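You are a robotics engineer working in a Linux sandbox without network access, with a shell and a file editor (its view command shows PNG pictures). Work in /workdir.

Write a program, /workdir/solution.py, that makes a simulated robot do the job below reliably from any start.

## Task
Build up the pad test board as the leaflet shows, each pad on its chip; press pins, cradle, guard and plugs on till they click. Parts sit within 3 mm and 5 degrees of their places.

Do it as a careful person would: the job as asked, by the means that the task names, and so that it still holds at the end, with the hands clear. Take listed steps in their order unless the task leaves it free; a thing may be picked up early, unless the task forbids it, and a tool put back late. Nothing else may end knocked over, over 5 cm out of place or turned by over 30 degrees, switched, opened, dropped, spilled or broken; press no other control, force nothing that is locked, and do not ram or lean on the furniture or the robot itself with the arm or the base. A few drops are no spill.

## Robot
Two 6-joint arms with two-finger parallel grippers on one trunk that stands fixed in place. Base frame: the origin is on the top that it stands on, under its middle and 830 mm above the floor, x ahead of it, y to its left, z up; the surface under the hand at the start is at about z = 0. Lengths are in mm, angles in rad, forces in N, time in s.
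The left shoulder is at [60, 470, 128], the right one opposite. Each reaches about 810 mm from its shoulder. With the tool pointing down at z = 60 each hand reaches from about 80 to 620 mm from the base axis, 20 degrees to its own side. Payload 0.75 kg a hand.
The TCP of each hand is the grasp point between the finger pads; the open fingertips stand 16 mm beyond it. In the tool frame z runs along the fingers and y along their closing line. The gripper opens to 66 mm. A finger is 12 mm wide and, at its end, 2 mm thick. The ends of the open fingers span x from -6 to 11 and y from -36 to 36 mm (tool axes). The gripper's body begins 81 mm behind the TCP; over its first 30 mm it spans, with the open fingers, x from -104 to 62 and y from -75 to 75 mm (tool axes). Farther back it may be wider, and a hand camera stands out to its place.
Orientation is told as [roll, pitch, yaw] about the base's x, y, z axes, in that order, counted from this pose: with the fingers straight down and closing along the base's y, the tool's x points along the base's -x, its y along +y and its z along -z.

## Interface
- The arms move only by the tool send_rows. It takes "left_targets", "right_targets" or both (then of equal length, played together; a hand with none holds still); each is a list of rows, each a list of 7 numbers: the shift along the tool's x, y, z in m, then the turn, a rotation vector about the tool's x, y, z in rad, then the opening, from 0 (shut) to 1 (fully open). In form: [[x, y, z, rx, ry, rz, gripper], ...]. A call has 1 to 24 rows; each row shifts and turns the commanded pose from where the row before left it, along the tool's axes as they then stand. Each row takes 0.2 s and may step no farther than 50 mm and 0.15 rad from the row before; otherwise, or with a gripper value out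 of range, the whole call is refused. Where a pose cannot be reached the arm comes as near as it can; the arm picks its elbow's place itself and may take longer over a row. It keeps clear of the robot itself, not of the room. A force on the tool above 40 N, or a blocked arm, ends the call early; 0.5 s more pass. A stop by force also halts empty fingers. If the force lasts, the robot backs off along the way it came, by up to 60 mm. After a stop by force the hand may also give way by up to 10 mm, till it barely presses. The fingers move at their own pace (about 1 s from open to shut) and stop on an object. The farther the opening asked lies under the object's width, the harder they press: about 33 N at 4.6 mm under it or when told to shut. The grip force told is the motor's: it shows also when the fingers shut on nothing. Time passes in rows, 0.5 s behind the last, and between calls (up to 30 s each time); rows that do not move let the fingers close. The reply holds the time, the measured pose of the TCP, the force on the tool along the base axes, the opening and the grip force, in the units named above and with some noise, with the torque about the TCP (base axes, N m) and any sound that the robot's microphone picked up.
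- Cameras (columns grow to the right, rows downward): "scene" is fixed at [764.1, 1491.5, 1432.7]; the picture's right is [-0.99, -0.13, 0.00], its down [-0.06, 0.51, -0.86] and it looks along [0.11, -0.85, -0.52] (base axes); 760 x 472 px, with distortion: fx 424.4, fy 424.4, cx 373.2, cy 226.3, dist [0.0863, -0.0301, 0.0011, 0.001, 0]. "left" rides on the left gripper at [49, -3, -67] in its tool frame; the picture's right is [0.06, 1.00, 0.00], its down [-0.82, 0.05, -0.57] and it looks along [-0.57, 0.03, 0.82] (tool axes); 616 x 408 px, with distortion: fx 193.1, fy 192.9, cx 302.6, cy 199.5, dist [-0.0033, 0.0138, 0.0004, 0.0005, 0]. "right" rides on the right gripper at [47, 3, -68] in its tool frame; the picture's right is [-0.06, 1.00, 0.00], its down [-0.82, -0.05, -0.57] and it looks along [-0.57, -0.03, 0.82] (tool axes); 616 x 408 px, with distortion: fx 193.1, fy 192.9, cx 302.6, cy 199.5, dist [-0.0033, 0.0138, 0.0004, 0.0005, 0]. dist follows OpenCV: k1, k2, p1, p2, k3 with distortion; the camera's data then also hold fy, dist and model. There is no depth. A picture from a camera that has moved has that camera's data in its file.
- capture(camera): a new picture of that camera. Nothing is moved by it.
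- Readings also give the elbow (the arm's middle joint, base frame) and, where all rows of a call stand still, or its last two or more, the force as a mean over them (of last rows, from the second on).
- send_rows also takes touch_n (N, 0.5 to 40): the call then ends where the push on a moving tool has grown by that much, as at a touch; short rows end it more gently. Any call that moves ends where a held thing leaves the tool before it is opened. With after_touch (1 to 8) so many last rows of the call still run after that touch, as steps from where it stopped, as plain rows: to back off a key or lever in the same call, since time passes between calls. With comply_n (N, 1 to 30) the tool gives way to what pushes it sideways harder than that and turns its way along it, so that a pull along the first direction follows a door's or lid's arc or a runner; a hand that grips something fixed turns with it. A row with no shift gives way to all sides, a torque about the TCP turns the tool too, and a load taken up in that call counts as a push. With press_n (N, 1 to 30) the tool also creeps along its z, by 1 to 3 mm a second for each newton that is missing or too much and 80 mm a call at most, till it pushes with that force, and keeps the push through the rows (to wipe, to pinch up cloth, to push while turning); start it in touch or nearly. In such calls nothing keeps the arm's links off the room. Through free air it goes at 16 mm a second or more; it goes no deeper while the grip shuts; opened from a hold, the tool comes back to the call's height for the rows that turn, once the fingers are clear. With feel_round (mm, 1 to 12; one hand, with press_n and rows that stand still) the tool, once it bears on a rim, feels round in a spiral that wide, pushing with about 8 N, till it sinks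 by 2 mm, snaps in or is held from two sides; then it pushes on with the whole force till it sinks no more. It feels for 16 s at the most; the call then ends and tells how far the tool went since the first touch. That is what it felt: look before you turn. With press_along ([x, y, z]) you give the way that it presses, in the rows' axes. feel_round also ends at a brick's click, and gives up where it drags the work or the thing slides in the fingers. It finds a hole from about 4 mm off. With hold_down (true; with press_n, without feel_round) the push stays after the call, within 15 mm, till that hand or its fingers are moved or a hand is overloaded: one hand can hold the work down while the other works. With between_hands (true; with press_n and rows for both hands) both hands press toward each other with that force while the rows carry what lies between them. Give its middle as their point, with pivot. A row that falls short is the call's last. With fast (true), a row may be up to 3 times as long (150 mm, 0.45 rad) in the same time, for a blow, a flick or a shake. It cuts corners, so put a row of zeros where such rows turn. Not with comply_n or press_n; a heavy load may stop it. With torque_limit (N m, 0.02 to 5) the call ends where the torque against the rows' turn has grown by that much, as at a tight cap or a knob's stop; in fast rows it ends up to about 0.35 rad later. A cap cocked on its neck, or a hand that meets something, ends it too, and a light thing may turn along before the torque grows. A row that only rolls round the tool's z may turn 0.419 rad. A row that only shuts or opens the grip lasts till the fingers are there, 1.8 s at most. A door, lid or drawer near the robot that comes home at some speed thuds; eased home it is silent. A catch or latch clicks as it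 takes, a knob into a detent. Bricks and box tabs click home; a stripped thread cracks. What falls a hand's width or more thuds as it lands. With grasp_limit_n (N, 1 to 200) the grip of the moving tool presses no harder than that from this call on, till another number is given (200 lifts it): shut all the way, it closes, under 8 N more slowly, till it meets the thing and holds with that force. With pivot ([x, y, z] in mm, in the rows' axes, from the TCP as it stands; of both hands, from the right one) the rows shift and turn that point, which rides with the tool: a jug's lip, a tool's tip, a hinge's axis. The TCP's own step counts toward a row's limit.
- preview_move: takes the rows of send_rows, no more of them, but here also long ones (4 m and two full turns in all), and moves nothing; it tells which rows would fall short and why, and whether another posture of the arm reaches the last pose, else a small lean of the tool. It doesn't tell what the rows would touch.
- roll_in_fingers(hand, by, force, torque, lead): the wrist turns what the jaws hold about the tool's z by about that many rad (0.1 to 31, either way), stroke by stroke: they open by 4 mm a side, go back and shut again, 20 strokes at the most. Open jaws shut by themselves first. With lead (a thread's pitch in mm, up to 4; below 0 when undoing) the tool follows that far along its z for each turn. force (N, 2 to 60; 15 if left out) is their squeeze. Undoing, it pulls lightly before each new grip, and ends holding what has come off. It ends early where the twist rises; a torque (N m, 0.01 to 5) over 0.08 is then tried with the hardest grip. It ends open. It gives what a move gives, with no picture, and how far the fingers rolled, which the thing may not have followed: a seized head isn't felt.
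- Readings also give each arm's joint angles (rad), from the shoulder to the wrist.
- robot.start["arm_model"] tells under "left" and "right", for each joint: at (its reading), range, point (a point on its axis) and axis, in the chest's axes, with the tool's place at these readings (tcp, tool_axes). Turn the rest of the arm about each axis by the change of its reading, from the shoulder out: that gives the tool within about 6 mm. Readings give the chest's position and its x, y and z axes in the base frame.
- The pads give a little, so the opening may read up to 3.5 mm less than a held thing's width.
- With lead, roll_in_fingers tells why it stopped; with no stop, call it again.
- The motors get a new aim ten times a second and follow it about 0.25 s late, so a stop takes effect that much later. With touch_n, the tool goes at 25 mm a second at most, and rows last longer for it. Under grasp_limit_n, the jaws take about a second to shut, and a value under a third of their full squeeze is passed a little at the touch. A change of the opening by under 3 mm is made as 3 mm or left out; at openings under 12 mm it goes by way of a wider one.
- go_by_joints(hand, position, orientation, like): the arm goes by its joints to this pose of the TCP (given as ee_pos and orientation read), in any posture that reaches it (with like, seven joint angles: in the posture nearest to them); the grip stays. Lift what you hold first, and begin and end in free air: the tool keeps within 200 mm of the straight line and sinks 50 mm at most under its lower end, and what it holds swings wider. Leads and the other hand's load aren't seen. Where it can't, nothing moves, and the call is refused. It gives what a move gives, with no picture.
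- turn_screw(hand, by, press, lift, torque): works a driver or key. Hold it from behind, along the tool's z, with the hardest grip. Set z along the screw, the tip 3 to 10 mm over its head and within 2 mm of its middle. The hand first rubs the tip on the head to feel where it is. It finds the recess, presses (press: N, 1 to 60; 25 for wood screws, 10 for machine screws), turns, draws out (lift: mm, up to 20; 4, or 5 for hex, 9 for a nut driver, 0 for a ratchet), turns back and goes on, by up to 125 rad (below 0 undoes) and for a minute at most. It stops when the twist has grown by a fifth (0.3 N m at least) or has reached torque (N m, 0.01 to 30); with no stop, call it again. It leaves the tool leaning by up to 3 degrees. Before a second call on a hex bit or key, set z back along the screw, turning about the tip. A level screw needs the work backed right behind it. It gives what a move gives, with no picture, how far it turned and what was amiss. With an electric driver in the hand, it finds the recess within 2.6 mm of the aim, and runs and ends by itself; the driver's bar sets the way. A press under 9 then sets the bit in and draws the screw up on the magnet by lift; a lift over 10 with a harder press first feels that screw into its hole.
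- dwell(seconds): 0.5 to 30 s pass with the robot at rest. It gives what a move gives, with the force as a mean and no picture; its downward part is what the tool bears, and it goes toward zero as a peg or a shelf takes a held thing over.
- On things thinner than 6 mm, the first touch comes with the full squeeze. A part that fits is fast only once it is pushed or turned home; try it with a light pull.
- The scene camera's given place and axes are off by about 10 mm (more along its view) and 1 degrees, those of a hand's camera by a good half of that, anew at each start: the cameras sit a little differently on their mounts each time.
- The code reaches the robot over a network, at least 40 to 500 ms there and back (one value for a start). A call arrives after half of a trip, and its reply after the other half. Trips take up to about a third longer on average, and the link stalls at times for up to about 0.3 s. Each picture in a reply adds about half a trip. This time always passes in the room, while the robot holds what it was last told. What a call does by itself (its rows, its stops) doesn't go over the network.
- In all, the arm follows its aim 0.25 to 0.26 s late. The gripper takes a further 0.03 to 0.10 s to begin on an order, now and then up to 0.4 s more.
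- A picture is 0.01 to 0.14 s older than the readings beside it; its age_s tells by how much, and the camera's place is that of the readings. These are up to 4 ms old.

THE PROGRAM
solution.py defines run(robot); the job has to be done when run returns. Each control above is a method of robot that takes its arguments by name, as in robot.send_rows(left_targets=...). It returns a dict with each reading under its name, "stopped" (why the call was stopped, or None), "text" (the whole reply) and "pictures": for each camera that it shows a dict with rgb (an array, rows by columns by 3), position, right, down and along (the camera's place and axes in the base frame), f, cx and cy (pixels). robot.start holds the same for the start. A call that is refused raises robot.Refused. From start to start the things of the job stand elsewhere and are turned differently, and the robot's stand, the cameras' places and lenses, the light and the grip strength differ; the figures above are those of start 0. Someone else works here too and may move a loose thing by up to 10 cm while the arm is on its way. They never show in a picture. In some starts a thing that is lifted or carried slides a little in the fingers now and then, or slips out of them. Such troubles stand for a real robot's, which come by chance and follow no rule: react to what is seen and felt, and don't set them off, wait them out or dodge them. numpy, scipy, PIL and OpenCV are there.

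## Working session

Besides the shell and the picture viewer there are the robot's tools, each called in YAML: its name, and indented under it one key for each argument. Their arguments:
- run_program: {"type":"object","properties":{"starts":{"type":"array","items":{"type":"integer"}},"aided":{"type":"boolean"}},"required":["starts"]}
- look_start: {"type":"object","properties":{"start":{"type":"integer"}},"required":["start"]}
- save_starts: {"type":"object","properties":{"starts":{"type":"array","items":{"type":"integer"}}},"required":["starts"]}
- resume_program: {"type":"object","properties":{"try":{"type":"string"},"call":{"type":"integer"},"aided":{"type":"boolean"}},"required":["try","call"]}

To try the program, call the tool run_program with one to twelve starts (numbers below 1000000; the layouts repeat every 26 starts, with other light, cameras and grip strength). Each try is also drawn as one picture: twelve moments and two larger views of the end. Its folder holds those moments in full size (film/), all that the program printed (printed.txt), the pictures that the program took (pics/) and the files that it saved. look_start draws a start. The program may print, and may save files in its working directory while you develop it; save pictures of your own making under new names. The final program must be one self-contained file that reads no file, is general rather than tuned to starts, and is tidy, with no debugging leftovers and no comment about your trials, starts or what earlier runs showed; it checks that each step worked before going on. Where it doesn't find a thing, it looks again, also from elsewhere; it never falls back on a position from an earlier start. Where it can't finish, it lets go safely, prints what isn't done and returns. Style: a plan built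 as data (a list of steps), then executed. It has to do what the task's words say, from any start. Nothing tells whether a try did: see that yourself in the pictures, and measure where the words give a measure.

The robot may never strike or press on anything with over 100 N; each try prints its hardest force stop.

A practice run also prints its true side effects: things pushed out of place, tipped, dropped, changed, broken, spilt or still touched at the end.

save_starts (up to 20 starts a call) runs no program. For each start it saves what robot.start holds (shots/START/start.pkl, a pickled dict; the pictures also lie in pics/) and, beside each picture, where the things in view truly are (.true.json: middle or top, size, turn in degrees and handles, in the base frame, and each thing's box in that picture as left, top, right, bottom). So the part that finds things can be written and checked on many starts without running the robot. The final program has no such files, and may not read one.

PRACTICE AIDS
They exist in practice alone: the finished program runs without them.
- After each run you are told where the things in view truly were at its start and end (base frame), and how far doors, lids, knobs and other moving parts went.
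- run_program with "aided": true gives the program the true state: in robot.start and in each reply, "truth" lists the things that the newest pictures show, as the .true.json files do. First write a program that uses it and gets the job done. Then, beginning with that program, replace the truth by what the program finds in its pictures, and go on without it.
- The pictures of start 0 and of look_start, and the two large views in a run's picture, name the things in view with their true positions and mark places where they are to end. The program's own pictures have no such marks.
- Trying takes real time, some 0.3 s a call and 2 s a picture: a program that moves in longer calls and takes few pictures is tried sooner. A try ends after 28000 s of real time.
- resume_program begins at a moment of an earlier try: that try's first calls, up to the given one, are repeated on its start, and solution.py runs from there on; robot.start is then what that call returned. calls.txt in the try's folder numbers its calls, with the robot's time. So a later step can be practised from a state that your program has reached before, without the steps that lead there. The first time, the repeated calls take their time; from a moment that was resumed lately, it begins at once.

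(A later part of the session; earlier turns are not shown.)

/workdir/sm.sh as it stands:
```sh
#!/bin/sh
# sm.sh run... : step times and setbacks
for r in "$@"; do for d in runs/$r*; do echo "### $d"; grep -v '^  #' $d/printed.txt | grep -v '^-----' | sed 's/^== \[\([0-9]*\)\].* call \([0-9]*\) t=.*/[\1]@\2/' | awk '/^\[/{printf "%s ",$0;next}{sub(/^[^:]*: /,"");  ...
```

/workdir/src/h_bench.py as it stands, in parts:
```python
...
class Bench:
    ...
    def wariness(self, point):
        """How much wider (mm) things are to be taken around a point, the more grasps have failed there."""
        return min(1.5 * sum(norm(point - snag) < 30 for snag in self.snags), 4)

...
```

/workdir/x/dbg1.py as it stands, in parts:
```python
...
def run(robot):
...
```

View /workdir/runs/053_start2656/film.png

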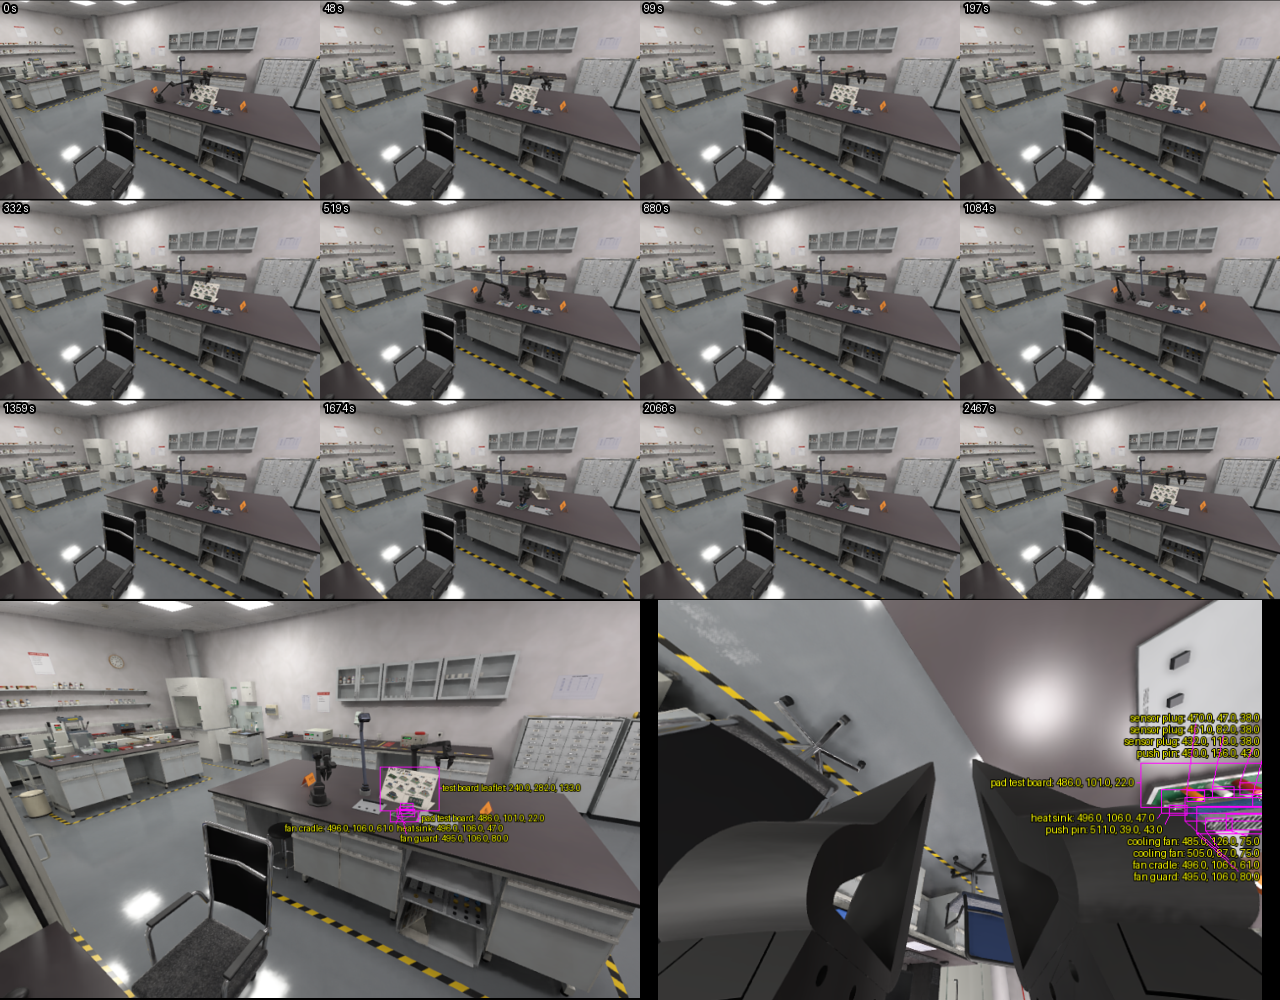

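```bash
cd /workdir && sed -n '/== \[17\]/,/== \[18\]/p' runs/053_start2656/printed.txt | cut -c1-130 | grep -v "held\|taken"; grep "^#14[56][0-9]" runs/053_start2656/trace.txt | tail -12 | cut -c1-150; sed -n '/== \[10\]/,/== \[11\]/p;/== \[12\]/,/== \[14\]/p' runs/053_start2607/printed.txt | cut -c1-130 | grep -v "taken\| over "
```

```text
== [17] press the orange plug in call 1353 t=2100
  #1355 move orange plug Move left 7.37 False
  #1362 approach orange plug [0.67 0.18 0.12 0.12]
  #1362 then Move 7.61 False
  #1368 at 14.58 [-7.05 -1.76 -13] 21.83 30.90 [-5.8 1.3 4.6]
press the orange plug in: the fingers catch on something beside the orange plug
  #1371 move orange plug Push left 6.04 False
  #1379 approach orange plug [0.58 0.11 0.03 0]
  #1379 then Push 6.43 False
  #1386 at 0.03 [-0.41 -0.48 -0.14] 10.03 0 [2.3 -1.8 7.2]
  #1392 nudged [0.73 -2.65 2.24] [15 -8.5 -1.8]
  #1395 move orange plug Move left 1.71 True
  #1404 approach orange plug [0.24 0.18 0.11 0.1]
  #1410 approach orange plug [0.67 0.12 0.08]
  #1410   refit 0.72 [-0.76 0.5 -0.17]
  #1411 then Move 3.92 True
  #1428 at 1.26 [0.69 0.25 -1.07] 42.04 19.60 [6 -1.2 -1.1]
  #1429 shut 11.20
  #1438 board 0.57 1309 [0.14 0.61 0.3 1.56 0.13 -0.58]
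  #1441 over [0.11 -0.22 0.19]
  #1444 over [-0.27 -0.05 -0.36]
  #1453 in [0 0] 0.14 [1.15 0.44 0.14]
  #1464 STOPPED left stopped in row 2 (left hand): the force on the tool passed its limit at 40 N (the readings are from after the
  #1464 pushed 0.31 0 [-2 5 1.9] [1.2 0.51 0.31]
  #1472 TEXT left heard: snap
  #1472 pushed -0.66 1 [1.7 0.4 16] [1.51 0.87 -0.66]
  #1482 board 0.65 1351 [0.2 0.58 -0.85 -0.91 -0.48 0.04]
  #1482 mounted 0.65 1.00 96 [-2.3 -0.34 -0.23 -0.12 1.85 0]
  #1482 ok 214s cpu 54s
  #1482 ok 0s cpu 0s
== [18] put the leaflet back call 1482 t=2327
#1458 lower [1.03 0.48 0.04] [-0.16 0.53 -1.07] 9.32 [3.8 -5.1 15]
#1459 lower [1.03 0.56 0.14] [-0.1 0.56 -1.15] 12.27 [-1.2 9 14]
#1460 lower [1.02 0.69 -0.06] [-0.17 0.53 -1.13] 15.77 [-1.2 6.5 22]
#1461 lower [1.1 0.75 -0.1] [-0.49 0.78 -0.78] 18.23 [7.6 -16 27]
#1462 lower [1.14 0.73 -0.09] [-0.42 0.87 -0.92] 21.54 [6.9 -9.7 26]
#1463 lower [1.16 0.69 -0.11] [0.09 0.94 -1.27] 25.04 [11 -19 28]
#1464 lower [1.2 0.51 0.31] [-0.21 0.95 -0.89] 28.43 [-2 5 1.9]
#1465 lower [1.27 0.7 0.93] [-0.14 1.1 -1.04] 0 [3.2 -4.6 -3.4]
#1466 lower [1.29 0.67 0.91] [0.32 1.16 -1.25] 3.50 [9.8 -17 -1.7]
#1467 lower [1.32 0.8 0.88] [0.05 0.86 -1.19] 6.91 [-0.7 6.2 4.8]
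#1468 lower [1.24 0.85 0.73] [0.1 0.57 -1.16] 10.24 [-5 15 7.4]
#1469 lower [1.19 0.9 0.62] [0.14 0.47 -1.05] 12.97 [4 -2.8 11]
== [10] press the fourth pin in call 708 t=1235
  #794 pin [0.58 0.38 0.38 0.28 0.27]
  #803  closer [271 418 7.54] 0.61
  #809  closer [352 354 30] 0.32
  #815  closer [342 244 31] 0.31
  #821  closer [342 291 30] 0.24
  #830  closer [148 -224 10] 0.07
  #832 move pin Move left 3.61 False
  #839 approach pin [0.57 0.23 0.2 0.07]
  #839 then Move 3.61 False
  #847 at -0.57 [0.42 -0.02 0.63] 6.98 25 [-2 0 3.3]
  #848 shut 12.60
  #860 move pin Move right 0.88 True
  #869 approach pin [0.74 0.03]
  #869 then Move 0.88 True
  #880 at 0.15 [0.28 -0.46 0.07] 42.82 25 [-0.3 1 -3.9]
  #881 shut 12.30
  #888 held 0.87 0.88 106 [0.32 -0.23 -0.23 -0.2 -0.73 0] [0.3 -0.23 -0.23 -0.21 -0.68 -0]
  #891 held 0.82 0.82 210 [0.21 -0.23 -0.18 -0.19 -0.68 0] [0.17 -0.23 -0.18 -0.21 -0.6 -0]
  #891 board 0.73 698 [-1.52 0.46 -0.41 -0.53 0.24 -0.05]
  #912 in [0 0] 4.58 [0.67 -0.13 4.58]
  #918 TEXT right heard: snap
  #918 pushed -0.28 1 [0.5 -6.4 12] [0.29 -0.87 -0.28]
  #928 board 0.71 785 [0.24 0.29 -0.49 0.08 -0.33 -0.29]
  #928 mounted 0.79 0.85 295 [-0.29 -0.27 0.35 0.4 -0.9 0]
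  #928 ok 308s cpu 50s
== [11] press the cradle on call 928 t=1642
== [12] lay the first fan in call 997 t=1739
  #999 move fan Move right 0.47 True
  #1006 approach fan [0.64]
  #1006 then Move 0.47 True
  #1013 at 0.60 [0.01 0.27 -0.61] 10.39 52 [0.3 0.6 3.5]
  #1014 shut 0.00
lay the first fan in: the fan isn't between the fingers
  #1018 move fan Move right 0.47 True
  #1027 approach fan [0.69]
  #1027 then Move 0.47 True
  #1034 at 0.43 [0.41 -0.09 -0.37] 9.22 52 [0 -0.9 4.8]
  #1035 shut 38.70
  #1040 held 0.72 0.73 249 [-0.27 -0.1 1.16 -0.28 0.36 -0.18] [-0.29 -0.12 1.12 -0.32 0.44 -0.21]
  #1043 held 0.72 0.72 500 [-0.36 -0.14 0.95 -0.33 0.76 -0.19] [-0.39 -0.14 0.96 -0.34 0.82 -0.19]
  #1043 board 0.70 1640 [-0.62 0.03 -0.73 -0.01 -0.22 -0.05]
  #1043 host 0.78 819 [-0.21 0.03 0.09 0.18 0.27 -0.11]
  #1070 in [0 0] -0.34 [-0.13 -0.17 -0.34]
  #1079 board 0.77 1771 [0.61 -0.1 -0.08 -0.05 -0.1 0.01]
  #1079 mounted 0.74 1.00 547 [-1.2 0.64 0.09 -0.11 1.58 -0.05]
  #1079 ok 77s cpu 5s
== [13] lay the second fan in call 1079 t=1848
  #1169 fan [0.64 0.13 0]
  #1171 move fan Move right 0.87 True
  #1178 approach fan [0.65]
  #1178 then Move 0.87 True
  #1186 at -0.01 [-0.06 -0.2 0.01] 1.12 52 [6 1.3 2.3]
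  #1187 shut 38.70
  #1193 held 0.69 0.69 251 [0.91 -0.03 -0.99 0.29 -0.19 -0.02] [0.93 -0 -1.02 0.41 -0.24 0.02]
  #1196 held 0.68 0.68 502 [0.91 -0.06 -0.98 0.19 -0.34 -0.13] [0.93 -0.06 -0.99 0.2 -0.39 -0.13]
  #1196 board 0.69 1271 [0.31 0.1 0.29 0.34 -0.39 0.01]
  #1196 host 0.57 715 [0.43 0.26 -0.5 0 0.43 -0.01]
  #1217 in [0 0] -0.70 [-0.11 -0.23 -0.7]
  #1227 board 0.70 1908 [-0.06 -0.52 -0.56 -0.44 -0.01 0.15]
  #1227 mounted 0.75 1.00 549 [-0.52 -0.57 0.09 -0.54 1.87 -0.22]
  #1227 ok 172s cpu 16s
== [14] press the guard on call 1227 t=2109
```

save_starts:
  starts: [2603,2629,2655,2681,2618,2644,2670,2696,2622,2648,2674,2700,2632,2658,2616,2642]

```text
start 2603: the simulator could not run this start; take another
shots/2629: start.pkl, pics/000_scene.true.json, pics/000_right.true.json, pics/000_left.true.json
shots/2655: start.pkl, pics/000_scene.true.json, pics/000_right.true.json, pics/000_left.true.json
start 2681: the simulator could not run this start; take another
start 2618: the simulator could not run this start; take another
start 2644: the simulator could not run this start; take another
shots/2670: start.pkl, pics/000_scene.true.json, pics/000_right.true.json, pics/000_left.true.json
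start 2696: the simulator could not run this start; take another
start 2622: the simulator could not run this start; take another
start 2648: the simulator could not run this start; take another
shots/2674: start.pkl, pics/000_scene.true.json, pics/000_right.true.json, pics/000_left.true.json
start 2700: the simulator could not run this start; take another
shots/2632: start.pkl, pics/000_scene.true.json, pics/000_right.true.json, pics/000_left.true.json
start 2658: the simulator could not run this start; take another
start 2616: the simulator could not run this start; take another
start 2642: the simulator could not run this start; take another
```

run_program:
  starts: [2629,2670,2674,2632,2608,2610]

```text
start 2629: the program ran to its end; ended at 2726 s after 1661 calls; force stops 1, the hardest at 40 N; side effects: none; picture: runs/055_start2629/film.png
truly, at the start (base frame, mm): pad test board middle [358.0, 33.0, 22.0], turned 45.0 degrees; gap pad middle [237.0, -198.0, 19.0], turned 49.0 degrees; gap pad middle [279.0, -149.0, 18.0], turned 49.0 degrees; heat sink middle [205.0, -120.0, 23.0], turned -121.0 degrees; cooling fan middle [523.0, 190.0, 18.0], turned 44.0 degrees; cooling fan middle [566.0, 228.0, 18.0], turned 127.0 degrees; push pin middle [286.0, -219.0, 9.0], turned 11.0 degrees; push pin middle [319.0, -130.0, 14.0], turned 45.0 degrees; fan cradle middle [608.0, 121.0, 20.0], turned 61.0 degrees; fan guard middle [707.0, 248.0, 15.0], turned -101.0 degrees; sensor plug middle [680.0, 345.0, 6.0], turned 162.0 degrees; sensor plug middle [625.0, 352.0, 6.0], turned -4.0 degrees; sensor plug middle [432.0, 135.0, 6.0], turned 37.0 degrees; test board leaflet middle [218.0, 286.0, 133.0], turned 53.0 degrees; fan board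 middle [567.0, 201.0, 13.0], turned 44.0 degrees; heat sink board middle [188.0, -155.0, 13.0], turned 49.0 degrees
truly, at the end (base frame, mm): pad test board middle [295.0, 91.0, 22.0], turned 22.0 degrees; heat sink middle [290.0, 102.0, 47.0], turned -158.0 degrees; cooling fan middle [270.0, 93.0, 75.0], turned -68.0 degrees; cooling fan middle [311.0, 110.0, 75.0], turned -158.0 degrees; push pin middle [359.0, 110.0, 43.0], turned -76.0 degrees; push pin middle [345.0, 143.0, 43.0], turned -139.0 degrees; push pin middle [223.0, 94.0, 44.0], turned -91.0 degrees; push pin middle [236.0, 61.0, 45.0], turned 178.0 degrees; fan cradle middle [290.0, 102.0, 61.0], turned 22.0 degrees; fan guard middle [290.0, 102.0, 80.0], turned -158.0 degrees; sensor plug middle [272.0, 40.0, 38.0], turned -135.0 degrees; sensor plug middle [310.0, 55.0, 38.0], turned -50.0 degrees; sensor plug middle [347.0, 70.0, 38.0], turned 35.0 degrees; test board leaflet middle [220.0, 303.0, 133.0], turned 49.0 degrees; table sign middle [622.0, 580.0, 55.0], turned -41.0 degrees
truly, parts that move: seventh island drawer slides from 0 (shut) to 360 (open) mm: 0 at the start, 0 to 0 on the way, 0 at the end; sixth island drawer slides from 0 (shut) to 360 (open) mm: 0 at the start, 0 to 0 on the way, 0 at the end
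 force on the tool passed its limit at 40 N (the readings are from after the stop); the commanded pose is n [3 4.2 -9.6]
  #1622 set 2.60 [-5 12 -0.5] [5.33 4.85 52]
  #1634 leaflet 0.35 567 [32 6.32 0 0 0 13]
  #1634 way 25 [1.14 -0.87 2.25 -0.38 1.38 -0.86]
  #1638 gripped 2.60 [1 3.4 4.2]
  #1646 set 2.60 [-2.2 1.9 6.3] [3.48 0.83 -3.01]
  #1659 leaflet 0.64 665 [10 9.23 -0.01 -0.03 0 -3.96]
  #1661 ok 99s cpu 5s
== [19] take the hands away call 1661 t=2726
  #1661 ok 0s cpu 0s
The board is built up.
-------------------------------------------------------------------------------------------------------------------------------------------------------------------------------------------------------------------------------------------------------------------------------------------------------------------------------------------------------------------------------------------------------------------------------------------------------------------------------------------------------------------------------------------------------------------------------------------------------------------------------------------------------------------------------------------------------------------------------------------------------------------------------------------------------------------------------------------------------------------------------------------------------------------------------------------------------------------------------------------------------------------------------------------------------------------------------------------------------------------------------------------------------------------------------------------------------------------------------------------------------------------------------------------------------------------------------------------------------------------------------------------------------------------------------------------------------------------------------------------------------------------------------------------------------------------------------------------------------------------------------------------------------------------------------------------------------------------------------------------------------------------------------------------------------------------------------------------------------------------------------------------------------------------------------------------------------------------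---------------------------------------------------------------------------------------------------

start 2670: the program ran to its end; ended at 1349 s after 656 calls; force stops 16, the hardest at 40 N; side effects: none; picture: runs/055_start2670/film.png
truly, at the start (base frame, mm): pad test board middle [327.0, 76.0, 22.0], turned 136.0 degrees; gap pad middle [240.0, -119.0, 19.0], turned 48.0 degrees; gap pad middle [284.0, -71.0, 18.0], turned 48.0 degrees; heat sink middle [183.0, -68.0, 23.0], turned 48.0 degrees; cooling fan middle [511.0, 227.0, 18.0], turned -40.0 degrees; cooling fan middle [538.0, 316.0, 18.0], turned -178.0 degrees; push pin middle [224.0, 54.0, 11.0], turned 97.0 degrees; push pin middle [255.0, -174.0, 12.0], turned -19.0 degrees; fan cradle middle [567.0, 153.0, 20.0], turned -144.0 degrees; fan guard middle [665.0, 324.0, 16.0], turned 58.0 degrees; sensor plug middle [514.0, 441.0, 6.0], turned 105.0 degrees; sensor plug middle [567.0, 387.0, 14.0], turned -171.0 degrees; sensor plug middle [534.0, 415.0, 14.0], turned 18.0 degrees; test board leaflet middle [227.0, 345.0, 133.0], turned 44.0 degrees; fan board middle [544.0, 276.0, 13.0], turned 44.0 degrees
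truly, at the end (base frame, mm): pad test board middle [327.0, 76.0, 22.0], turned 136.0 degrees; gap pad middle [240.0, -119.0, 19.0], turned 48.0 degrees; gap pad middle [284.0, -71.0, 18.0], turned 48.0 degrees; gap pad middle [196.0, -168.0, 20.0], turned 48.0 degrees; heat sink middle [183.0, -68.0, 23.0], turned 48.0 degrees; cooling fan middle [511.0, 227.0, 18.0], turned -40.0 degrees; cooling fan middle [538.0, 316.0, 18.0], turned -178.0 degrees; push pin middle [255.0, -174.0, 12.0], turned -19.0 degrees; fan cradle middle [567.0, 153.0, 20.0], turned -144.0 degrees; fan guard middle [665.0, 324.0, 16.0], turned 58.0 degrees; sensor plug middle [514.0, 441.0, 6.0], turned 105.0 degrees; sensor plug middle [534.0, 415.0, 14.0], turned 18.0 degrees; test board leaflet middle [208.0, 335.0, 133.0], turned 47.0 degrees
truly, parts that move: seventh island drawer slides from 0 (shut) to 360 (open) mm: 0 at the start, 0 to 0 on the way, 0 at the end
opped: None
  #656 FAILED 7s cpu 0s
not done: make room for the arms; find the parts; lay the blue pad on its chip; lay the pink pad on its chip; lay the yellow pad on its chip; set the heat sink on the pads; press the first pin in; press the second pin in; press the third pin in; press the fourth pin in; press the cradle on; lay the first fan in; lay the second fan in; press the guard on; press the red plug in; press the white plug in; press the orange plug in; put the leaflet back; take the hands away
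----------------------------------------------------------------------------------------------------------------------------------------------------------------------------------------------------------------------------------------------------------------------------------------------------------------------------------------------------------------------------------------------------------------------------------------------------------------------------------------------------------------------------------------------------------------------------------------------------------------------------------------------------------------------------------------------------------------------------------------------------------------------------------------------------------------------------------------------------------------------------------------------------------------------------------------------------------------------------------------------------------------------------------------------------------------------------------------------------------------------------------------------------------------------------------------------------------------------------------------------------------------------------------------------------------------------------------------------------------------------------------------------------------------------------------------------------------------------------------------------------------------------------------------------------------------------------------------------------------------------------------------------------------------------------------------------------------------------------------------------------------------------------------------------------------------------------------------------------------------------------------------------------------------------------------------------------------------------------------------------------------------------------------------------------------------------

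start 2674: the program ran to its end; ended at 3175 s after 1940 calls; force stops 4, the hardest at 42 N; side effects: none; picture: runs/055_start2674/film.png
truly, at the start (base frame, mm): pad test board middle [391.0, 80.0, 22.0], turned -66.0 degrees; gap pad middle [209.0, -147.0, 19.0], turned 37.0 degrees; gap pad middle [260.0, -108.0, 18.0], turned 37.0 degrees; gap pad middle [157.0, -187.0, 20.0], turned 37.0 degrees; heat sink middle [162.0, -86.0, 23.0], turned 37.0 degrees; cooling fan middle [477.0, 239.0, 18.0], turned -175.0 degrees; cooling fan middle [570.0, 452.0, 18.0], turned -72.0 degrees; push pin middle [243.0, -10.0, 14.0], turned 29.0 degrees; push pin middle [185.0, -218.0, 15.0], turned -54.0 degrees; push pin middle [320.0, -137.0, 6.0], turned -179.0 degrees; fan cradle middle [578.0, 180.0, 20.0], turned 93.0 degrees; fan guard middle [650.0, 338.0, 16.0], turned -88.0 degrees; sensor plug middle [527.0, 308.0, 14.0], turned -48.0 degrees; sensor plug middle [581.0, 382.0, 14.0], turned 24.0 degrees; sensor plug middle [423.0, 262.0, 14.0], turned 45.0 degrees; fan board middle [542.0, 300.0, 13.0], turned 46.0 degrees
truly, at the end (base frame, mm): pad test board middle [390.0, 80.0, 22.0], turned -66.0 degrees; heat sink middle [402.0, 84.0, 47.0], turned -66.0 degrees; cooling fan middle [411.0, 64.0, 75.0], turned 115.0 degrees; cooling fan middle [392.0, 104.0, 75.0], turned -155.0 degrees; push pin middle [445.0, 32.0, 43.0], turned -96.0 degrees; push pin middle [412.0, 17.0, 43.0], turned 48.0 degrees; push pin middle [391.0, 152.0, 44.0], turned 155.0 degrees; fan cradle middle [402.0, 84.0, 61.0], turned 115.0 degrees; fan guard middle [402.0, 84.0, 80.0], turned -65.0 degrees; sensor plug middle [355.0, 64.0,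 38.0], turned -152.0 degrees; sensor plug middle [371.0, 27.0, 38.0], turned -144.0 degrees; test board leaflet middle [165.0, 288.0, 133.0], turned 37.0 degrees; fan board middle [543.0, 300.0, 13.0], turned 46.0 degrees; table sign middle [622.0, 651.0, 55.0], turned -41.0 degrees
truly, parts that move: seventh island drawer slides from 0 (shut) to 360 (open) mm: 0 at the start, 0 to 0 on the way, 0 at the end; sixth island drawer slides from 0 (shut) to 360 (open) mm: 0 at the start, 0 to 0 on the way, 0 at the end
.03 0.77 1.3 -0]
  #1898 ok 75s cpu 6s
== [] lay down what is held call 1898 t=3069
  #1898 ok 0s cpu 0s
== [18] put the leaflet back call 1898 t=3069
  #1910 leaflet 0.45 569 [-13 -9.68 0 0 -0 -1.04]
  #1910 way 25 [-0.91 -1.02 2.29 -0.18 1.37 -1.26]
  #1915 gripped 2.60 [1.9 -6.4 6.9]
  #1925 set 2.60 [-2.8 0.3 -4.7] [1.07 1.3 -2.81]
  #1938 leaflet 0.71 686 [-4.04 2.75 -0.01 -0.03 0.01 0.14]
  #1940 ok 70s cpu 4s
== [19] take the hands away call 1940 t=3175
  #1940 ok 0s cpu 0s
The board is built up.
---------------------------------------------------------------------------------------------------------------------------------------------------------------------------------------------------------------------------------------------------------------------------------------------------------------------------------------------------------------------------------------------------------------------------------------------------------------------------------------------------------------------------------------------------------------------------------------------------------------------------------------------------------------------------------------------------------------------------------------------------------------------------------------------------------------------------------------------------------------------------------------------------------------------------------------------------------------------------------------------------------------------------------------------------------------------------------------------------------------------------------------------------------------------------------------------------------------------------------------------------------------------------------------------------------------------------------------------------------------------------------------------------------------------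-------------------------------------------------------------------------------------------------------------------------------------------------------------------------------------------------------------------------------------------------------------------------------------------------------------------------------------------------------------------------------------------------------------------------------------------------------------------------------------------------------------------------------------------------------------------------------------------------------------------------------------------------

start 2632: the program ran to its end; ended at 2548 s after 1331 calls; force stops 0; side effects: none; picture: runs/055_start2632/film.png
truly, at the start (base frame, mm): pad test board middle [424.0, -102.0, 22.0], turned 132.0 degrees; gap pad middle [628.0, -243.0, 19.0], turned 140.0 degrees; gap pad middle [579.0, -202.0, 18.0], turned 140.0 degrees; gap pad middle [678.0, -285.0, 20.0], turned 140.0 degrees; heat sink middle [579.0, -302.0, 23.0], turned 140.0 degrees; cooling fan middle [194.0, -91.0, 16.0], turned 110.0 degrees; cooling fan middle [101.0, 150.0, 16.0], turned -140.0 degrees; push pin middle [567.0, -435.0, 8.0], turned -176.0 degrees; push pin middle [691.0, -345.0, 14.0], turned 103.0 degrees; push pin middle [478.0, -375.0, 7.0], turned -110.0 degrees; push pin middle [497.0, -392.0, 6.0], turned 12.0 degrees; fan cradle middle [228.0, 49.0, 20.0], turned 155.0 degrees; fan guard middle [209.0, 198.0, 16.0], turned 79.0 degrees; sensor plug middle [259.0, 148.0, 14.0], turned -120.0 degrees; sensor plug middle [310.0, -46.0, 6.0], turned -88.0 degrees; sensor plug middle [301.0, 134.0, 9.0], turned -7.0 degrees
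truly, at the end (base frame, mm): pad test board middle [424.0, -101.0, 22.0], turned 132.0 degrees; heat sink middle [414.0, -109.0, 47.0], turned 132.0 degrees; cooling fan middle [429.0, -126.0, 75.0], turned 42.0 degrees; cooling fan middle [400.0, -93.0, 75.0], turned 42.0 degrees; push pin middle [445.0, -170.0, 43.0], turned 107.0 degrees; push pin middle [357.0, -72.0, 43.0], turned -143.0 degrees; push pin middle [384.0, -48.0, 43.0], turned 40.0 degrees; push pin middle [472.0, -146.0, 43.0], turned 137.0 degrees; fan cradle middle [414.0, -109.0, 61.0], turned -48.0 degrees; fan guard middle [414.0, -109.0, 80.0], turned -48.0 degrees; sensor plug middle [479.0, -105.0, 38.0], turned 104.0 degrees; sensor plug middle [453.0, -75.0, 38.0], turned 75.0 degrees; sensor plug middle [426.0, -45.0, 38.0], turned 96.0 degrees; test board leaflet middle [209.0, -304.0, 133.0], turned 134.0 degrees; heat sink board middle [587.0, -293.0, 13.0], turned 140.0 degrees
truly, parts that move: seventh island drawer slides from 0 (shut) to 360 (open) mm: 0 at the start, 0 to 0 on the way, 0 at the end; sixth island drawer slides from 0 (shut) to 360 (open) mm: 0 at the start, 0 to 0 on the way, 0 at the end
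 -0.87 1 1.4 -0]
  #1287 ok 86s cpu 5s
== [] lay down what is held call 1287 t=2422
  #1288 ok 1s cpu 0s
== [18] put the leaflet back call 1288 t=2425
  #1302 leaflet 0.72 738 [-0.06 1.25 -0 -0.02 -0 -0.79]
  #1302 way 25 [-1.41 -0.95 2.29 0.08 1.32 1.46]
  #1307 gripped 2.50 [1.3 2.9 3.4]
  #1316 set 2.50 [-0.6 -4.1 1.9] [-1.25 3.6 -3.45]
  #1329 leaflet 0.65 855 [-1.16 5.37 -0 -0.01 -0 -1.38]
  #1331 ok 71s cpu 2s
== [19] take the hands away call 1331 t=2548
  #1331 ok 0s cpu 0s
The board is built up.
-------------------------------------------------------------------------------------------------------------------------------------------------------------------------------------------------------------------------------------------------------------------------------------------------------------------------------------------------------------------------------------------------------------------------------------------------------------------------------------------------------------------------------------------------------------------------------------------------------------------------------------------------------------------------------------------------------------------------------------------------------------------------------------------------------------------------------------------------------------------------------------------------------------------------------------------------------------------------------------------------------------------------------------------------------------------------------------------------------------------------------------------------------------------------------------------------------------------------------------------------------------------------------------------------------------------------------------------------------------------------------------------------------------------------------------------------------------------------------------------------------------------------------------------------------------------------------------------------------------------------------------------------------------------------------------------------------------------------------------------------------------------------------------------------------------------------------------------------------------------------------------------------------------------------------------------------------------------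---------------------------------------------------------------------------------------------------

start 2608: the program ran to its end; ended at 2415 s after 1551 calls; force stops 1, the hardest at 40 N; side effects: none; picture: runs/055_start2608/film.png
truly, at the start (base frame, mm): pad test board middle [461.0, -136.0, 22.0], turned 111.0 degrees; gap pad middle [701.0, -272.0, 19.0], turned 133.0 degrees; gap pad middle [657.0, -225.0, 18.0], turned 133.0 degrees; gap pad middle [746.0, -320.0, 20.0], turned 133.0 degrees; heat sink middle [645.0, -325.0, 23.0], turned 133.0 degrees; cooling fan middle [307.0, -3.0, 18.0], turned -171.0 degrees; cooling fan middle [232.0, 76.0, 18.0], turned 135.0 degrees; push pin middle [594.0, -496.0, 6.0], turned -115.0 degrees; push pin middle [587.0, -340.0, 14.0], turned -28.0 degrees; push pin middle [521.0, -291.0, 14.0], turned 160.0 degrees; fan cradle middle [129.0, 87.0, 18.0], turned 130.0 degrees; fan guard middle [335.0, 113.0, 16.0], turned 16.0 degrees; sensor plug middle [361.0, 49.0, 14.0], turned -47.0 degrees; sensor plug middle [274.0, 198.0, 14.0], turned -69.0 degrees; sensor plug middle [128.0, 145.0, 6.0], turned 43.0 degrees; fan board middle [279.0, 60.0, 13.0], turned 135.0 degrees
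truly, at the end (base frame, mm): pad test board middle [458.0, -135.0, 22.0], turned 113.0 degrees; heat sink middle [446.0, -140.0, 47.0], turned 113.0 degrees; cooling fan middle [455.0, -160.0, 75.0], turned 114.0 degrees; cooling fan middle [438.0, -120.0, 75.0], turned -156.0 degrees; push pin middle [404.0, -87.0, 44.0], turned -17.0 degrees; push pin middle [489.0, -194.0, 44.0], turned -41.0 degrees; push pin middle [437.0, -72.0, 43.0], turned -171.0 degrees; push pin middle [456.0, -208.0, 44.0], turned 36.0 degrees; fan cradle middle [446.0, -140.0, 61.0], turned 114.0 degrees; fan guard middle [446.0, -140.0, 80.0], turned 114.0 degrees; sensor plug middle [510.0, -157.0, 38.0], turned -87.0 degrees; sensor plug middle [494.0, -120.0, 38.0], turned 94.0 degrees; sensor plug middle [478.0, -83.0, 38.0], turned -74.0 degrees; test board leaflet middle [231.0, -316.0, 133.0], turned 149.0 degrees
truly, parts that move: seventh island drawer slides from 0 (shut) to 360 (open) mm: 0 at the start, 0 to 0 on the way, 0 at the end; sixth island drawer slides from 0 (shut) to 360 (open) mm: 0 at the start, 0 to 0 on the way, 0 at the end
0.69 640 [0 -0.5 0 0.01 0 -0.28]
  #1521 way 25 [-2 -0.87 2.25 0.38 1.41 0.67]
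  #1526 gripped 2.40 [-2.4 -2.1 5.2]
  #1530 STOPPED right stopped in row 9 (right hand): the force on the tool passed its limit at 40 N (the readings are from after the stop); the commanded pose is  [-0.9 0.3 -3.8]
  #1537 set 2.40 [-2.5 3.8 -13] [0.1 -6.79 32]
  #1550 leaflet 0.68 663 [12 -8.36 -0.01 -0.03 0 -3.57]
  #1551 ok 64s cpu 3s
== [19] take the hands away call 1551 t=2415
  #1551 ok 0s cpu 0s
The board is built up.
--------------------------------------------------------------------------------------------------------------------------------------------------------------------------------------------------------------------------------------------------------------------------------------------------------------------------------------------------------------------------------------------------------------------------------------------------------------------------------------------------------------------------------------------------------------------------------------------------------------------------------------------------------------------------------------------------------------------------------------------------------------------------------------------------------------------------------------------------------------------------------------------------------------------------------------------------------------------------------------------------------------------------------------------------------------------------------------------------------------------------------------------------------------------------------------------------------------------------------------------------------------------------------------------------------------------------------------------------------------------------------------------------------------------------------------------------------------------------------------------------------------------------------------------------------------------------------------------------------------------------------------------------------------------------------------------------------------------------------------------------------------------------------------------------------------------------------------------------------------------------------------------------------------------------------------------------------------------------------------------------------------------------------------------------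--------------------

start 2610: the program ran to its end; ended at 3747 s after 1999 calls; force stops 0; side effects: none; picture: runs/055_start2610/film.png
truly, at the start (base frame, mm): pad test board middle [400.0, 74.0, 22.0], turned 143.0 degrees; gap pad middle [243.0, -132.0, 19.0], turned 46.0 degrees; gap pad middle [288.0, -85.0, 18.0], turned 46.0 degrees; gap pad middle [198.0, -179.0, 20.0], turned 46.0 degrees; heat sink middle [187.0, -79.0, 23.0], turned 46.0 degrees; cooling fan middle [678.0, 358.0, 17.0], turned 171.0 degrees; cooling fan middle [436.0, 260.0, 18.0], turned 134.0 degrees; push pin middle [149.0, -214.0, 8.0], turned -168.0 degrees; push pin middle [56.0, -57.0, 8.0], turned -71.0 degrees; push pin middle [174.0, 43.0, 14.0], turned -83.0 degrees; push pin middle [8.0, -118.0, 6.0], turned 159.0 degrees; fan cradle middle [529.0, 151.0, 20.0], turned -86.0 degrees; fan guard middle [664.0, 232.0, 15.0], turned 132.0 degrees; sensor plug middle [470.0, 221.0, 14.0], turned -126.0 degrees; sensor plug middle [587.0, 444.0, 14.0], turned -84.0 degrees; sensor plug middle [627.0, 388.0, 14.0], turned 177.0 degrees
truly, at the end (base frame, mm): pad test board middle [399.0, 74.0, 22.0], turned 143.0 degrees; heat sink middle [392.0, 65.0, 47.0], turned -37.0 degrees; cooling fan middle [374.0, 78.0, 75.0], turned 143.0 degrees; cooling fan middle [409.0, 52.0, 75.0], turned 53.0 degrees; push pin middle [434.0, 11.0, 43.0], turned 75.0 degrees; push pin middle [350.0, 119.0, 45.0], turned -105.0 degrees; push pin middle [328.0, 90.0, 43.0], turned -110.0 degrees; push pin middle [456.0, 40.0, 43.0], turned 57.0 degrees; fan cradle middle [392.0, 65.0, 61.0], turned 143.0 degrees; fan guard middle [392.0, 65.0, 80.0],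 turned 143.0 degrees; sensor plug middle [455.0, 81.0, 38.0], turned 69.0 degrees; sensor plug middle [423.0, 106.0, 38.0], turned 33.0 degrees; sensor plug middle [391.0, 130.0, 38.0], turned 25.0 degrees; test board leaflet middle [159.0, 255.0, 133.0], turned 38.0 degrees; table sign middle [622.0, 651.0, 55.0], turned -41.0 degrees; fan board middle [557.0, 291.0, 13.0], turned 42.0 degrees
0.66 -0.71 -0]
  #1960 ok 119s cpu 10s
== [] lay down what is held call 1960 t=3639
  #1961 ok 1s cpu 0s
== [18] put the leaflet back call 1961 t=3642
  #1972 leaflet 0.46 864 [0.68 -1.39 0 0 0.01 1.19]
  #1972 way 25 [-0.58 -0.89 2.25 -0.34 1.35 -0.84]
  #1976 gripped 2.50 [-4.3 -0.4 5.3]
  #1984 set 2.50 [2.7 0.8 -1.9] [2.07 3.84 2.98]
  #1997 leaflet 0.62 723 [-2.66 -3.28 -0 -0.02 0.01 0.23]
  #1999 ok 71s cpu 4s
== [19] take the hands away call 1999 t=3747
  #1999 ok 0s cpu 0s
The board is built up.
----------------------------------------------------------------------------------------------------------------------------------------------------------------------------------------------------------------------------------------------------------------------------------------------------------------------------------------------------------------------------------------------------------------------------------------------------------------------------------------------------------------------------------------------------------------------------------------------------------------------------------------------------------------------------------------------------------------------------------------------------------------------------------------------------------------------------------------------------------------------------------------------------------------------------------------------------------------------------------------------------------------------------------------------------------------------------------------------------------------------------------------------------------------------------------------------------------------------------------------------------------------------------------------------------------------------------------------------------------------------------------------------------------------------------------------------------------------------------------------------------------------------------------------------------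------------------------------------------------------------------------------------------------------------------------------------------------------------------------------------------------------------------------------------------------------------------------------------------------------------------------------------------------------------------------------------------------------------------------------------------------------------------------------------------------------------------
```

```bash
cd /workdir; ./sm.sh 055 | cut -c1-200 | uniq -c | cut -c5-; grep "STOPPED" runs/055_start26{29,74,08}/printed.txt | cut -c1-150;  sed -n '/== \[1\]/,$p' runs/055_start2670/printed.txt | cut -c1-150 | head -50
```

```text
  1 ### runs/055_start2608
  1 [0]@0 [1]@133 [2]@189 [3]@335 [4]@392 [5]@434 [6]@483 [7]@541 [8]@608 [9]@674 [10]@765 [11]@1003 [12]@1068 [13]@1133 
  1      ! the fan isn't between the fingers
  1 [14]@1239 [15]@1301 [16]@1371 [17]@1426 []@1506 [18]@1508 [19]@1551 
  1      ! The board is built up.
  1 
  1   #1530 STOPPED right stopped in row 9 (right hand): the force on the tool passed its limit at 40 N (the readings are from after the stop); the comman
  1 ### runs/055_start2610
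  1 [0]@0 [1]@134 [2]@192 [3]@363 
  1      ! the blue pad doesn't sit right
  2      ! the blue pad isn't between the fingers
  1      ! no blue pad is to be seen
  1 [4]@835 [5]@879 [6]@927 
  1      ! the left arm was stopped: stopped in row 7 (left hand): the held thing left the tool; the commanded pose is now the measured one
  1      ! the heat sink slipped out of the fingers
  1 [7]@1031 [8]@1094 [9]@1182 
  1      ! the left arm has no free way
  1 [10]@1280 [11]@1482 [12]@1557 [13]@1611 [14]@1669 [15]@1742 [16]@1796 [17]@1861 []@1960 [18]@1961 [19]@1999 
  1      ! The board is built up.
  1 
  1   #946 STOPPED left stopped in row 7 (left hand): the held thing left the tool; the commanded pose is now the measured one [-2 9.7 -2]
  1 ### runs/055_start2629
  1 [0]@0 [1]@130 [2]@190 [3]@330 
  1      ! the board isn't where it was
  1 [4]@446 [5]@510 [6]@557 [7]@609 [8]@674 [9]@741 [10]@801 [11]@892 [12]@1024 [13]@1090 [14]@1156 [15]@1275 [16]@1380 [17]@1483 []@1596 [18]@1597 [19]@1661 
  1      ! The board is built up.
  1 
  1   #1617 STOPPED left stopped in row 6 (left hand): the force on the tool passed its limit at 40 N (the readings are from after the stop); the commande
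  1 ### runs/055_start2632
  1 [0]@0 [1]@133 [2]@193 [3]@349 [4]@398 [5]@441 [6]@496 [7]@558 [8]@626 [9]@686 [10]@749 [11]@815 [12]@876 [13]@935 [14]@1007 [15]@1080 [16]@1157 [17]@1227 []@1287 [18]@1288 [19]@1331 
  1      ! The board is built up.
  1 
  1 ### runs/055_start2670
  1 [0]@0 [1]@134 
  3      ! the leaflet doesn't stand where it should
  1      ! the left arm was stopped: None
  6      ! the left arm met something
  1 []@631 [18]@631 
 10      ! the left arm was stopped: None
  1 [19]@643 
 10      ! the left arm was stopped: None
  1      ! make room for the arms; find the parts; lay the blue pad on its chip; lay the pink pad on its chip; lay the yellow pad on its chip; set the heat sink 
  1 
  1   #168 STOPPED left stopped in row 8 (left hand): the force on the tool passed its limit at 40 N (the readings are from after the stop); the commanded
  1   #193 STOPPED left stopped in row 8 (left hand): the force on the tool passed its limit at 40 N (the readings are from after the stop); the commanded
  1   #217 STOPPED left stopped in row 9 (left hand): the force on the tool passed its limit at 40 N (the readings are from after the stop); the commanded
  1   #245 STOPPED left stopped in row 8 (left hand): the force on the tool passed its limit at 40 N (the readings are from after the stop); the commanded
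  1   #272 STOPPED left stopped in row 9 (left hand): the force on the tool passed its limit at 40 N (the readings are from after the stop); the commanded
  1   #313 STOPPED left stopped in row 9 (left hand): the force on the tool passed its limit at 40 N (the readings are from after the stop); the commanded
  1   #338 STOPPED left stopped in row 9 (left hand): the force on the tool passed its limit at 40 N (the readings are from after the stop); the commanded
  1   #362 STOPPED left stopped in row 9 (left hand): the force on the tool passed its limit at 40 N (the readings are from after the stop); the commanded
  1   #387 STOPPED left stopped in row 9 (left hand): the force on the tool passed its limit at 40 N (the readings are from after the stop); the commanded
  1   #415 STOPPED left stopped in row 9 (left hand): the force on the tool passed its limit at 40 N (the readings are from after the stop); the commanded
  1   #458 STOPPED left stopped in row 9 (left hand): the force on the tool passed its limit at 40 N (the readings are from after the stop); the commanded
  1   #484 STOPPED left stopped in row 9 (left hand): the force on the tool passed its limit at 40 N (the readings are from after the stop); the commanded
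  1   #514 STOPPED left stopped in row 8 (left hand): the force on the tool passed its limit at 40 N (the readings are from after the stop); the commanded
  1   #539 STOPPED left stopped in row 9 (left hand): the force on the tool passed its limit at 40 N (the readings are from after the stop); the commanded
  1   #565 STOPPED left stopped in row 8 (left hand): the force on the tool passed its limit at 40 N (the readings are from after the stop); the commanded
  1   #609 STOPPED left stopped in row 9 (left hand): the force on the tool passed its limit at 40 N (the readings are from after the stop); the commanded
  1 ### runs/055_start2674
  1 [0]@0 [1]@130 [2]@188 [3]@414 [4]@467 [5]@522 [6]@576 [7]@626 [8]@691 [9]@886 [10]@974 [11]@1129 [12]@1196 [13]@1247 [14]@1302 [15]@1378 [16]@1449 
  1      ! no white plug is to be seen
  1 [17]@1829 []@1898 [18]@1898 [19]@1940 
  1      ! The board is built up.
  1 
  1   #168 STOPPED left stopped in row 9 (left hand): the force on the tool passed its limit at 42 N (the readings are from after the stop); the commanded
  1   #1041   taken SLID [-0.76 -0.42 -2.29 -0.37 13 0.01]
  1   #1044   taken SLID [-0.81 -0.43 -2.3 -0.46 13 0.02]
  1   #1080 STOPPED right stopped in row 2 (right hand): the force on the tool passed its limit at 40 N (the readings are from after the stop); the comman
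  1   #1089 STOPPED right stopped in row 2 (right hand): the force on the tool passed its limit at 40 N (the readings are from after the stop); the comman
  1   #1099 STOPPED right stopped in row 2 (right hand): the force on the tool passed its limit at 40 N (the readings are from after the stop); the comman
runs/055_start2629/printed.txt:  #1617 STOPPED left stopped in row 6 (left hand): the force on the tool passed its limit at 40 N (the readings are fro
runs/055_start2674/printed.txt:  #168 STOPPED left stopped in row 9 (left hand): the force on the tool passed its limit at 42 N (the readings are from
runs/055_start2674/printed.txt:  #1080 STOPPED right stopped in row 2 (right hand): the force on the tool passed its limit at 40 N (the readings are f
runs/055_start2674/printed.txt:  #1089 STOPPED right stopped in row 2 (right hand): the force on the tool passed its limit at 40 N (the readings are f
runs/055_start2674/printed.txt:  #1099 STOPPED right stopped in row 2 (right hand): the force on the tool passed its limit at 40 N (the readings are f
runs/055_start2608/printed.txt:  #1530 STOPPED right stopped in row 9 (right hand): the force on the tool passed its limit at 40 N (the readings are f
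== [1] make room for the arms call 134 t=246
  #150 aside 125 0.00 25
  #163 leaflet 0.58 843 [-1.25 -1.4 -0.01 -0.04 0 0.69]
  #163 way 25 [0.26 -0.99 2.28 0.26 1.42 1.05]
  #167 gripped 2.60 [-4.5 0.2 4.7]
  #168 STOPPED left stopped in row 8 (left hand): the force on the tool passed its limit at 40 N (the readings are from after the stop); the commanded
  #173 set 2.60 [1.1 0.5 -4.2] [123 -239 6.14]
  #187 leaflet 0.55 811 [6.2 -16 -0 -0.01 0 1.76]
  #187 way 25 [0.23 -1.02 2.29 0.26 1.44 1.06]
  #192 gripped 2.60 [-3.6 -0.8 3.1]
  #193 STOPPED left stopped in row 8 (left hand): the force on the tool passed its limit at 40 N (the readings are from after the stop); the commanded
  #198 set 2.90 [4.4 0.9 4.2] [120 -235 4.51]
  #212 leaflet 0.53 834 [3.99 -21 -0.01 -0.04 -0 1.41]
  #212 way 25 [0.29 -1.02 2.29 0.23 1.43 1.13]
  #216 gripped 2.60 [-2 0.8 4.1]
  #217 STOPPED left stopped in row 9 (left hand): the force on the tool passed its limit at 40 N (the readings are from after the stop); the commanded
  #226 set 2.60 [7.2 1.8 6.2] [119 -238 2.46]
  #240 leaflet 0.60 871 [0.58 -23 0.01 0.04 -0.01 -0.17]
  #240 way 25 [0.33 -1.02 2.29 0.21 1.42 1.16]
  #244 gripped 2.60 [-3.7 5.3 3.7]
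  #245 STOPPED left stopped in row 8 (left hand): the force on the tool passed its limit at 40 N (the readings are from after the stop); the commanded
  #251 set 2.90 [5.7 -3.7 0.9] [117 -238 4.8]
  #265 leaflet 0.68 900 [2.55 -22 0.01 0.03 -0.01 0.26]
  #265 way 25 [0.34 -1.02 2.29 0.21 1.42 1.17]
  #271 gripped 2.60 [2.4 -3.1 1]
  #272 STOPPED left stopped in row 9 (left hand): the force on the tool passed its limit at 40 N (the readings are from after the stop); the commanded
  #278 set 2.90 [4.7 -1.3 5] [118 -240 2.36]
make room for the arms: the leaflet doesn't stand where it should
  #296 aside 125 0.00 20.56
  #308 leaflet 0.64 849 [-1.43 -21 0.01 0.01 -0.01 -0.26]
  #308 way 25 [0.38 -1.03 2.29 0.19 1.42 1.2]
  #312 gripped 2.60 [-3.7 4.2 -1.3]
  #313 STOPPED left stopped in row 9 (left hand): the force on the tool passed its limit at 40 N (the readings are from after the stop); the commanded
  #318 set 3.10 [4.5 -3.9 1] [115 -239 4.4]
  #320 TEXT left left hand out of reach, approached as far as the arm can: row 6 (row 6: joint 5 at its end (1 is at the shoulder); short
  #332 leaflet 0.64 768 [2.93 -22 0 0.01 -0.01 1.29]
  #332 way 25 [0.41 -1.03 2.29 0.16 1.41 1.25]
  #337 gripped 2.60 [-3.3 0.3 1.8]
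  #338 STOPPED left stopped in row 9 (left hand): the force on the tool passed its limit at 40 N (the readings are from after the stop); the commanded
  #343 set 2.90 [4.2 -4.7 4.4] [116 -242 2.29]
  #357 leaflet 0.72 596 [0.55 -22 0 -0.01 -0 -0.18]
  #357 way 25 [0.44 -1.03 2.29 0.15 1.41 1.28]
  #361 gripped 2.60 [-4.1 -0.1 7.8]
  #362 STOPPED left stopped in row 9 (left hand): the force on the tool passed its limit at 40 N (the readings are from after the stop); the commanded
  #368 set 2.90 [2.9 -4.2 0] [113 -243 2.29]
  #370 TEXT left left hand out of reach, approached as far as the arm can: row 6 (row 6: joint 5 at its end (1 is at the shoulder); short
  #382 leaflet 0.70 920 [2.11 -25 0.01 0.03 -0.01 0.59]
  #382 way 25 [0.48 -1.02 2.29 0.13 1.39 1.32]
  #386 gripped 2.60 [-3.5 1.4 7.4]
  #387 STOPPED left stopped in row 9 (left hand): the force on the tool passed its limit at 40 N (the readings are from after the stop); the commanded
```

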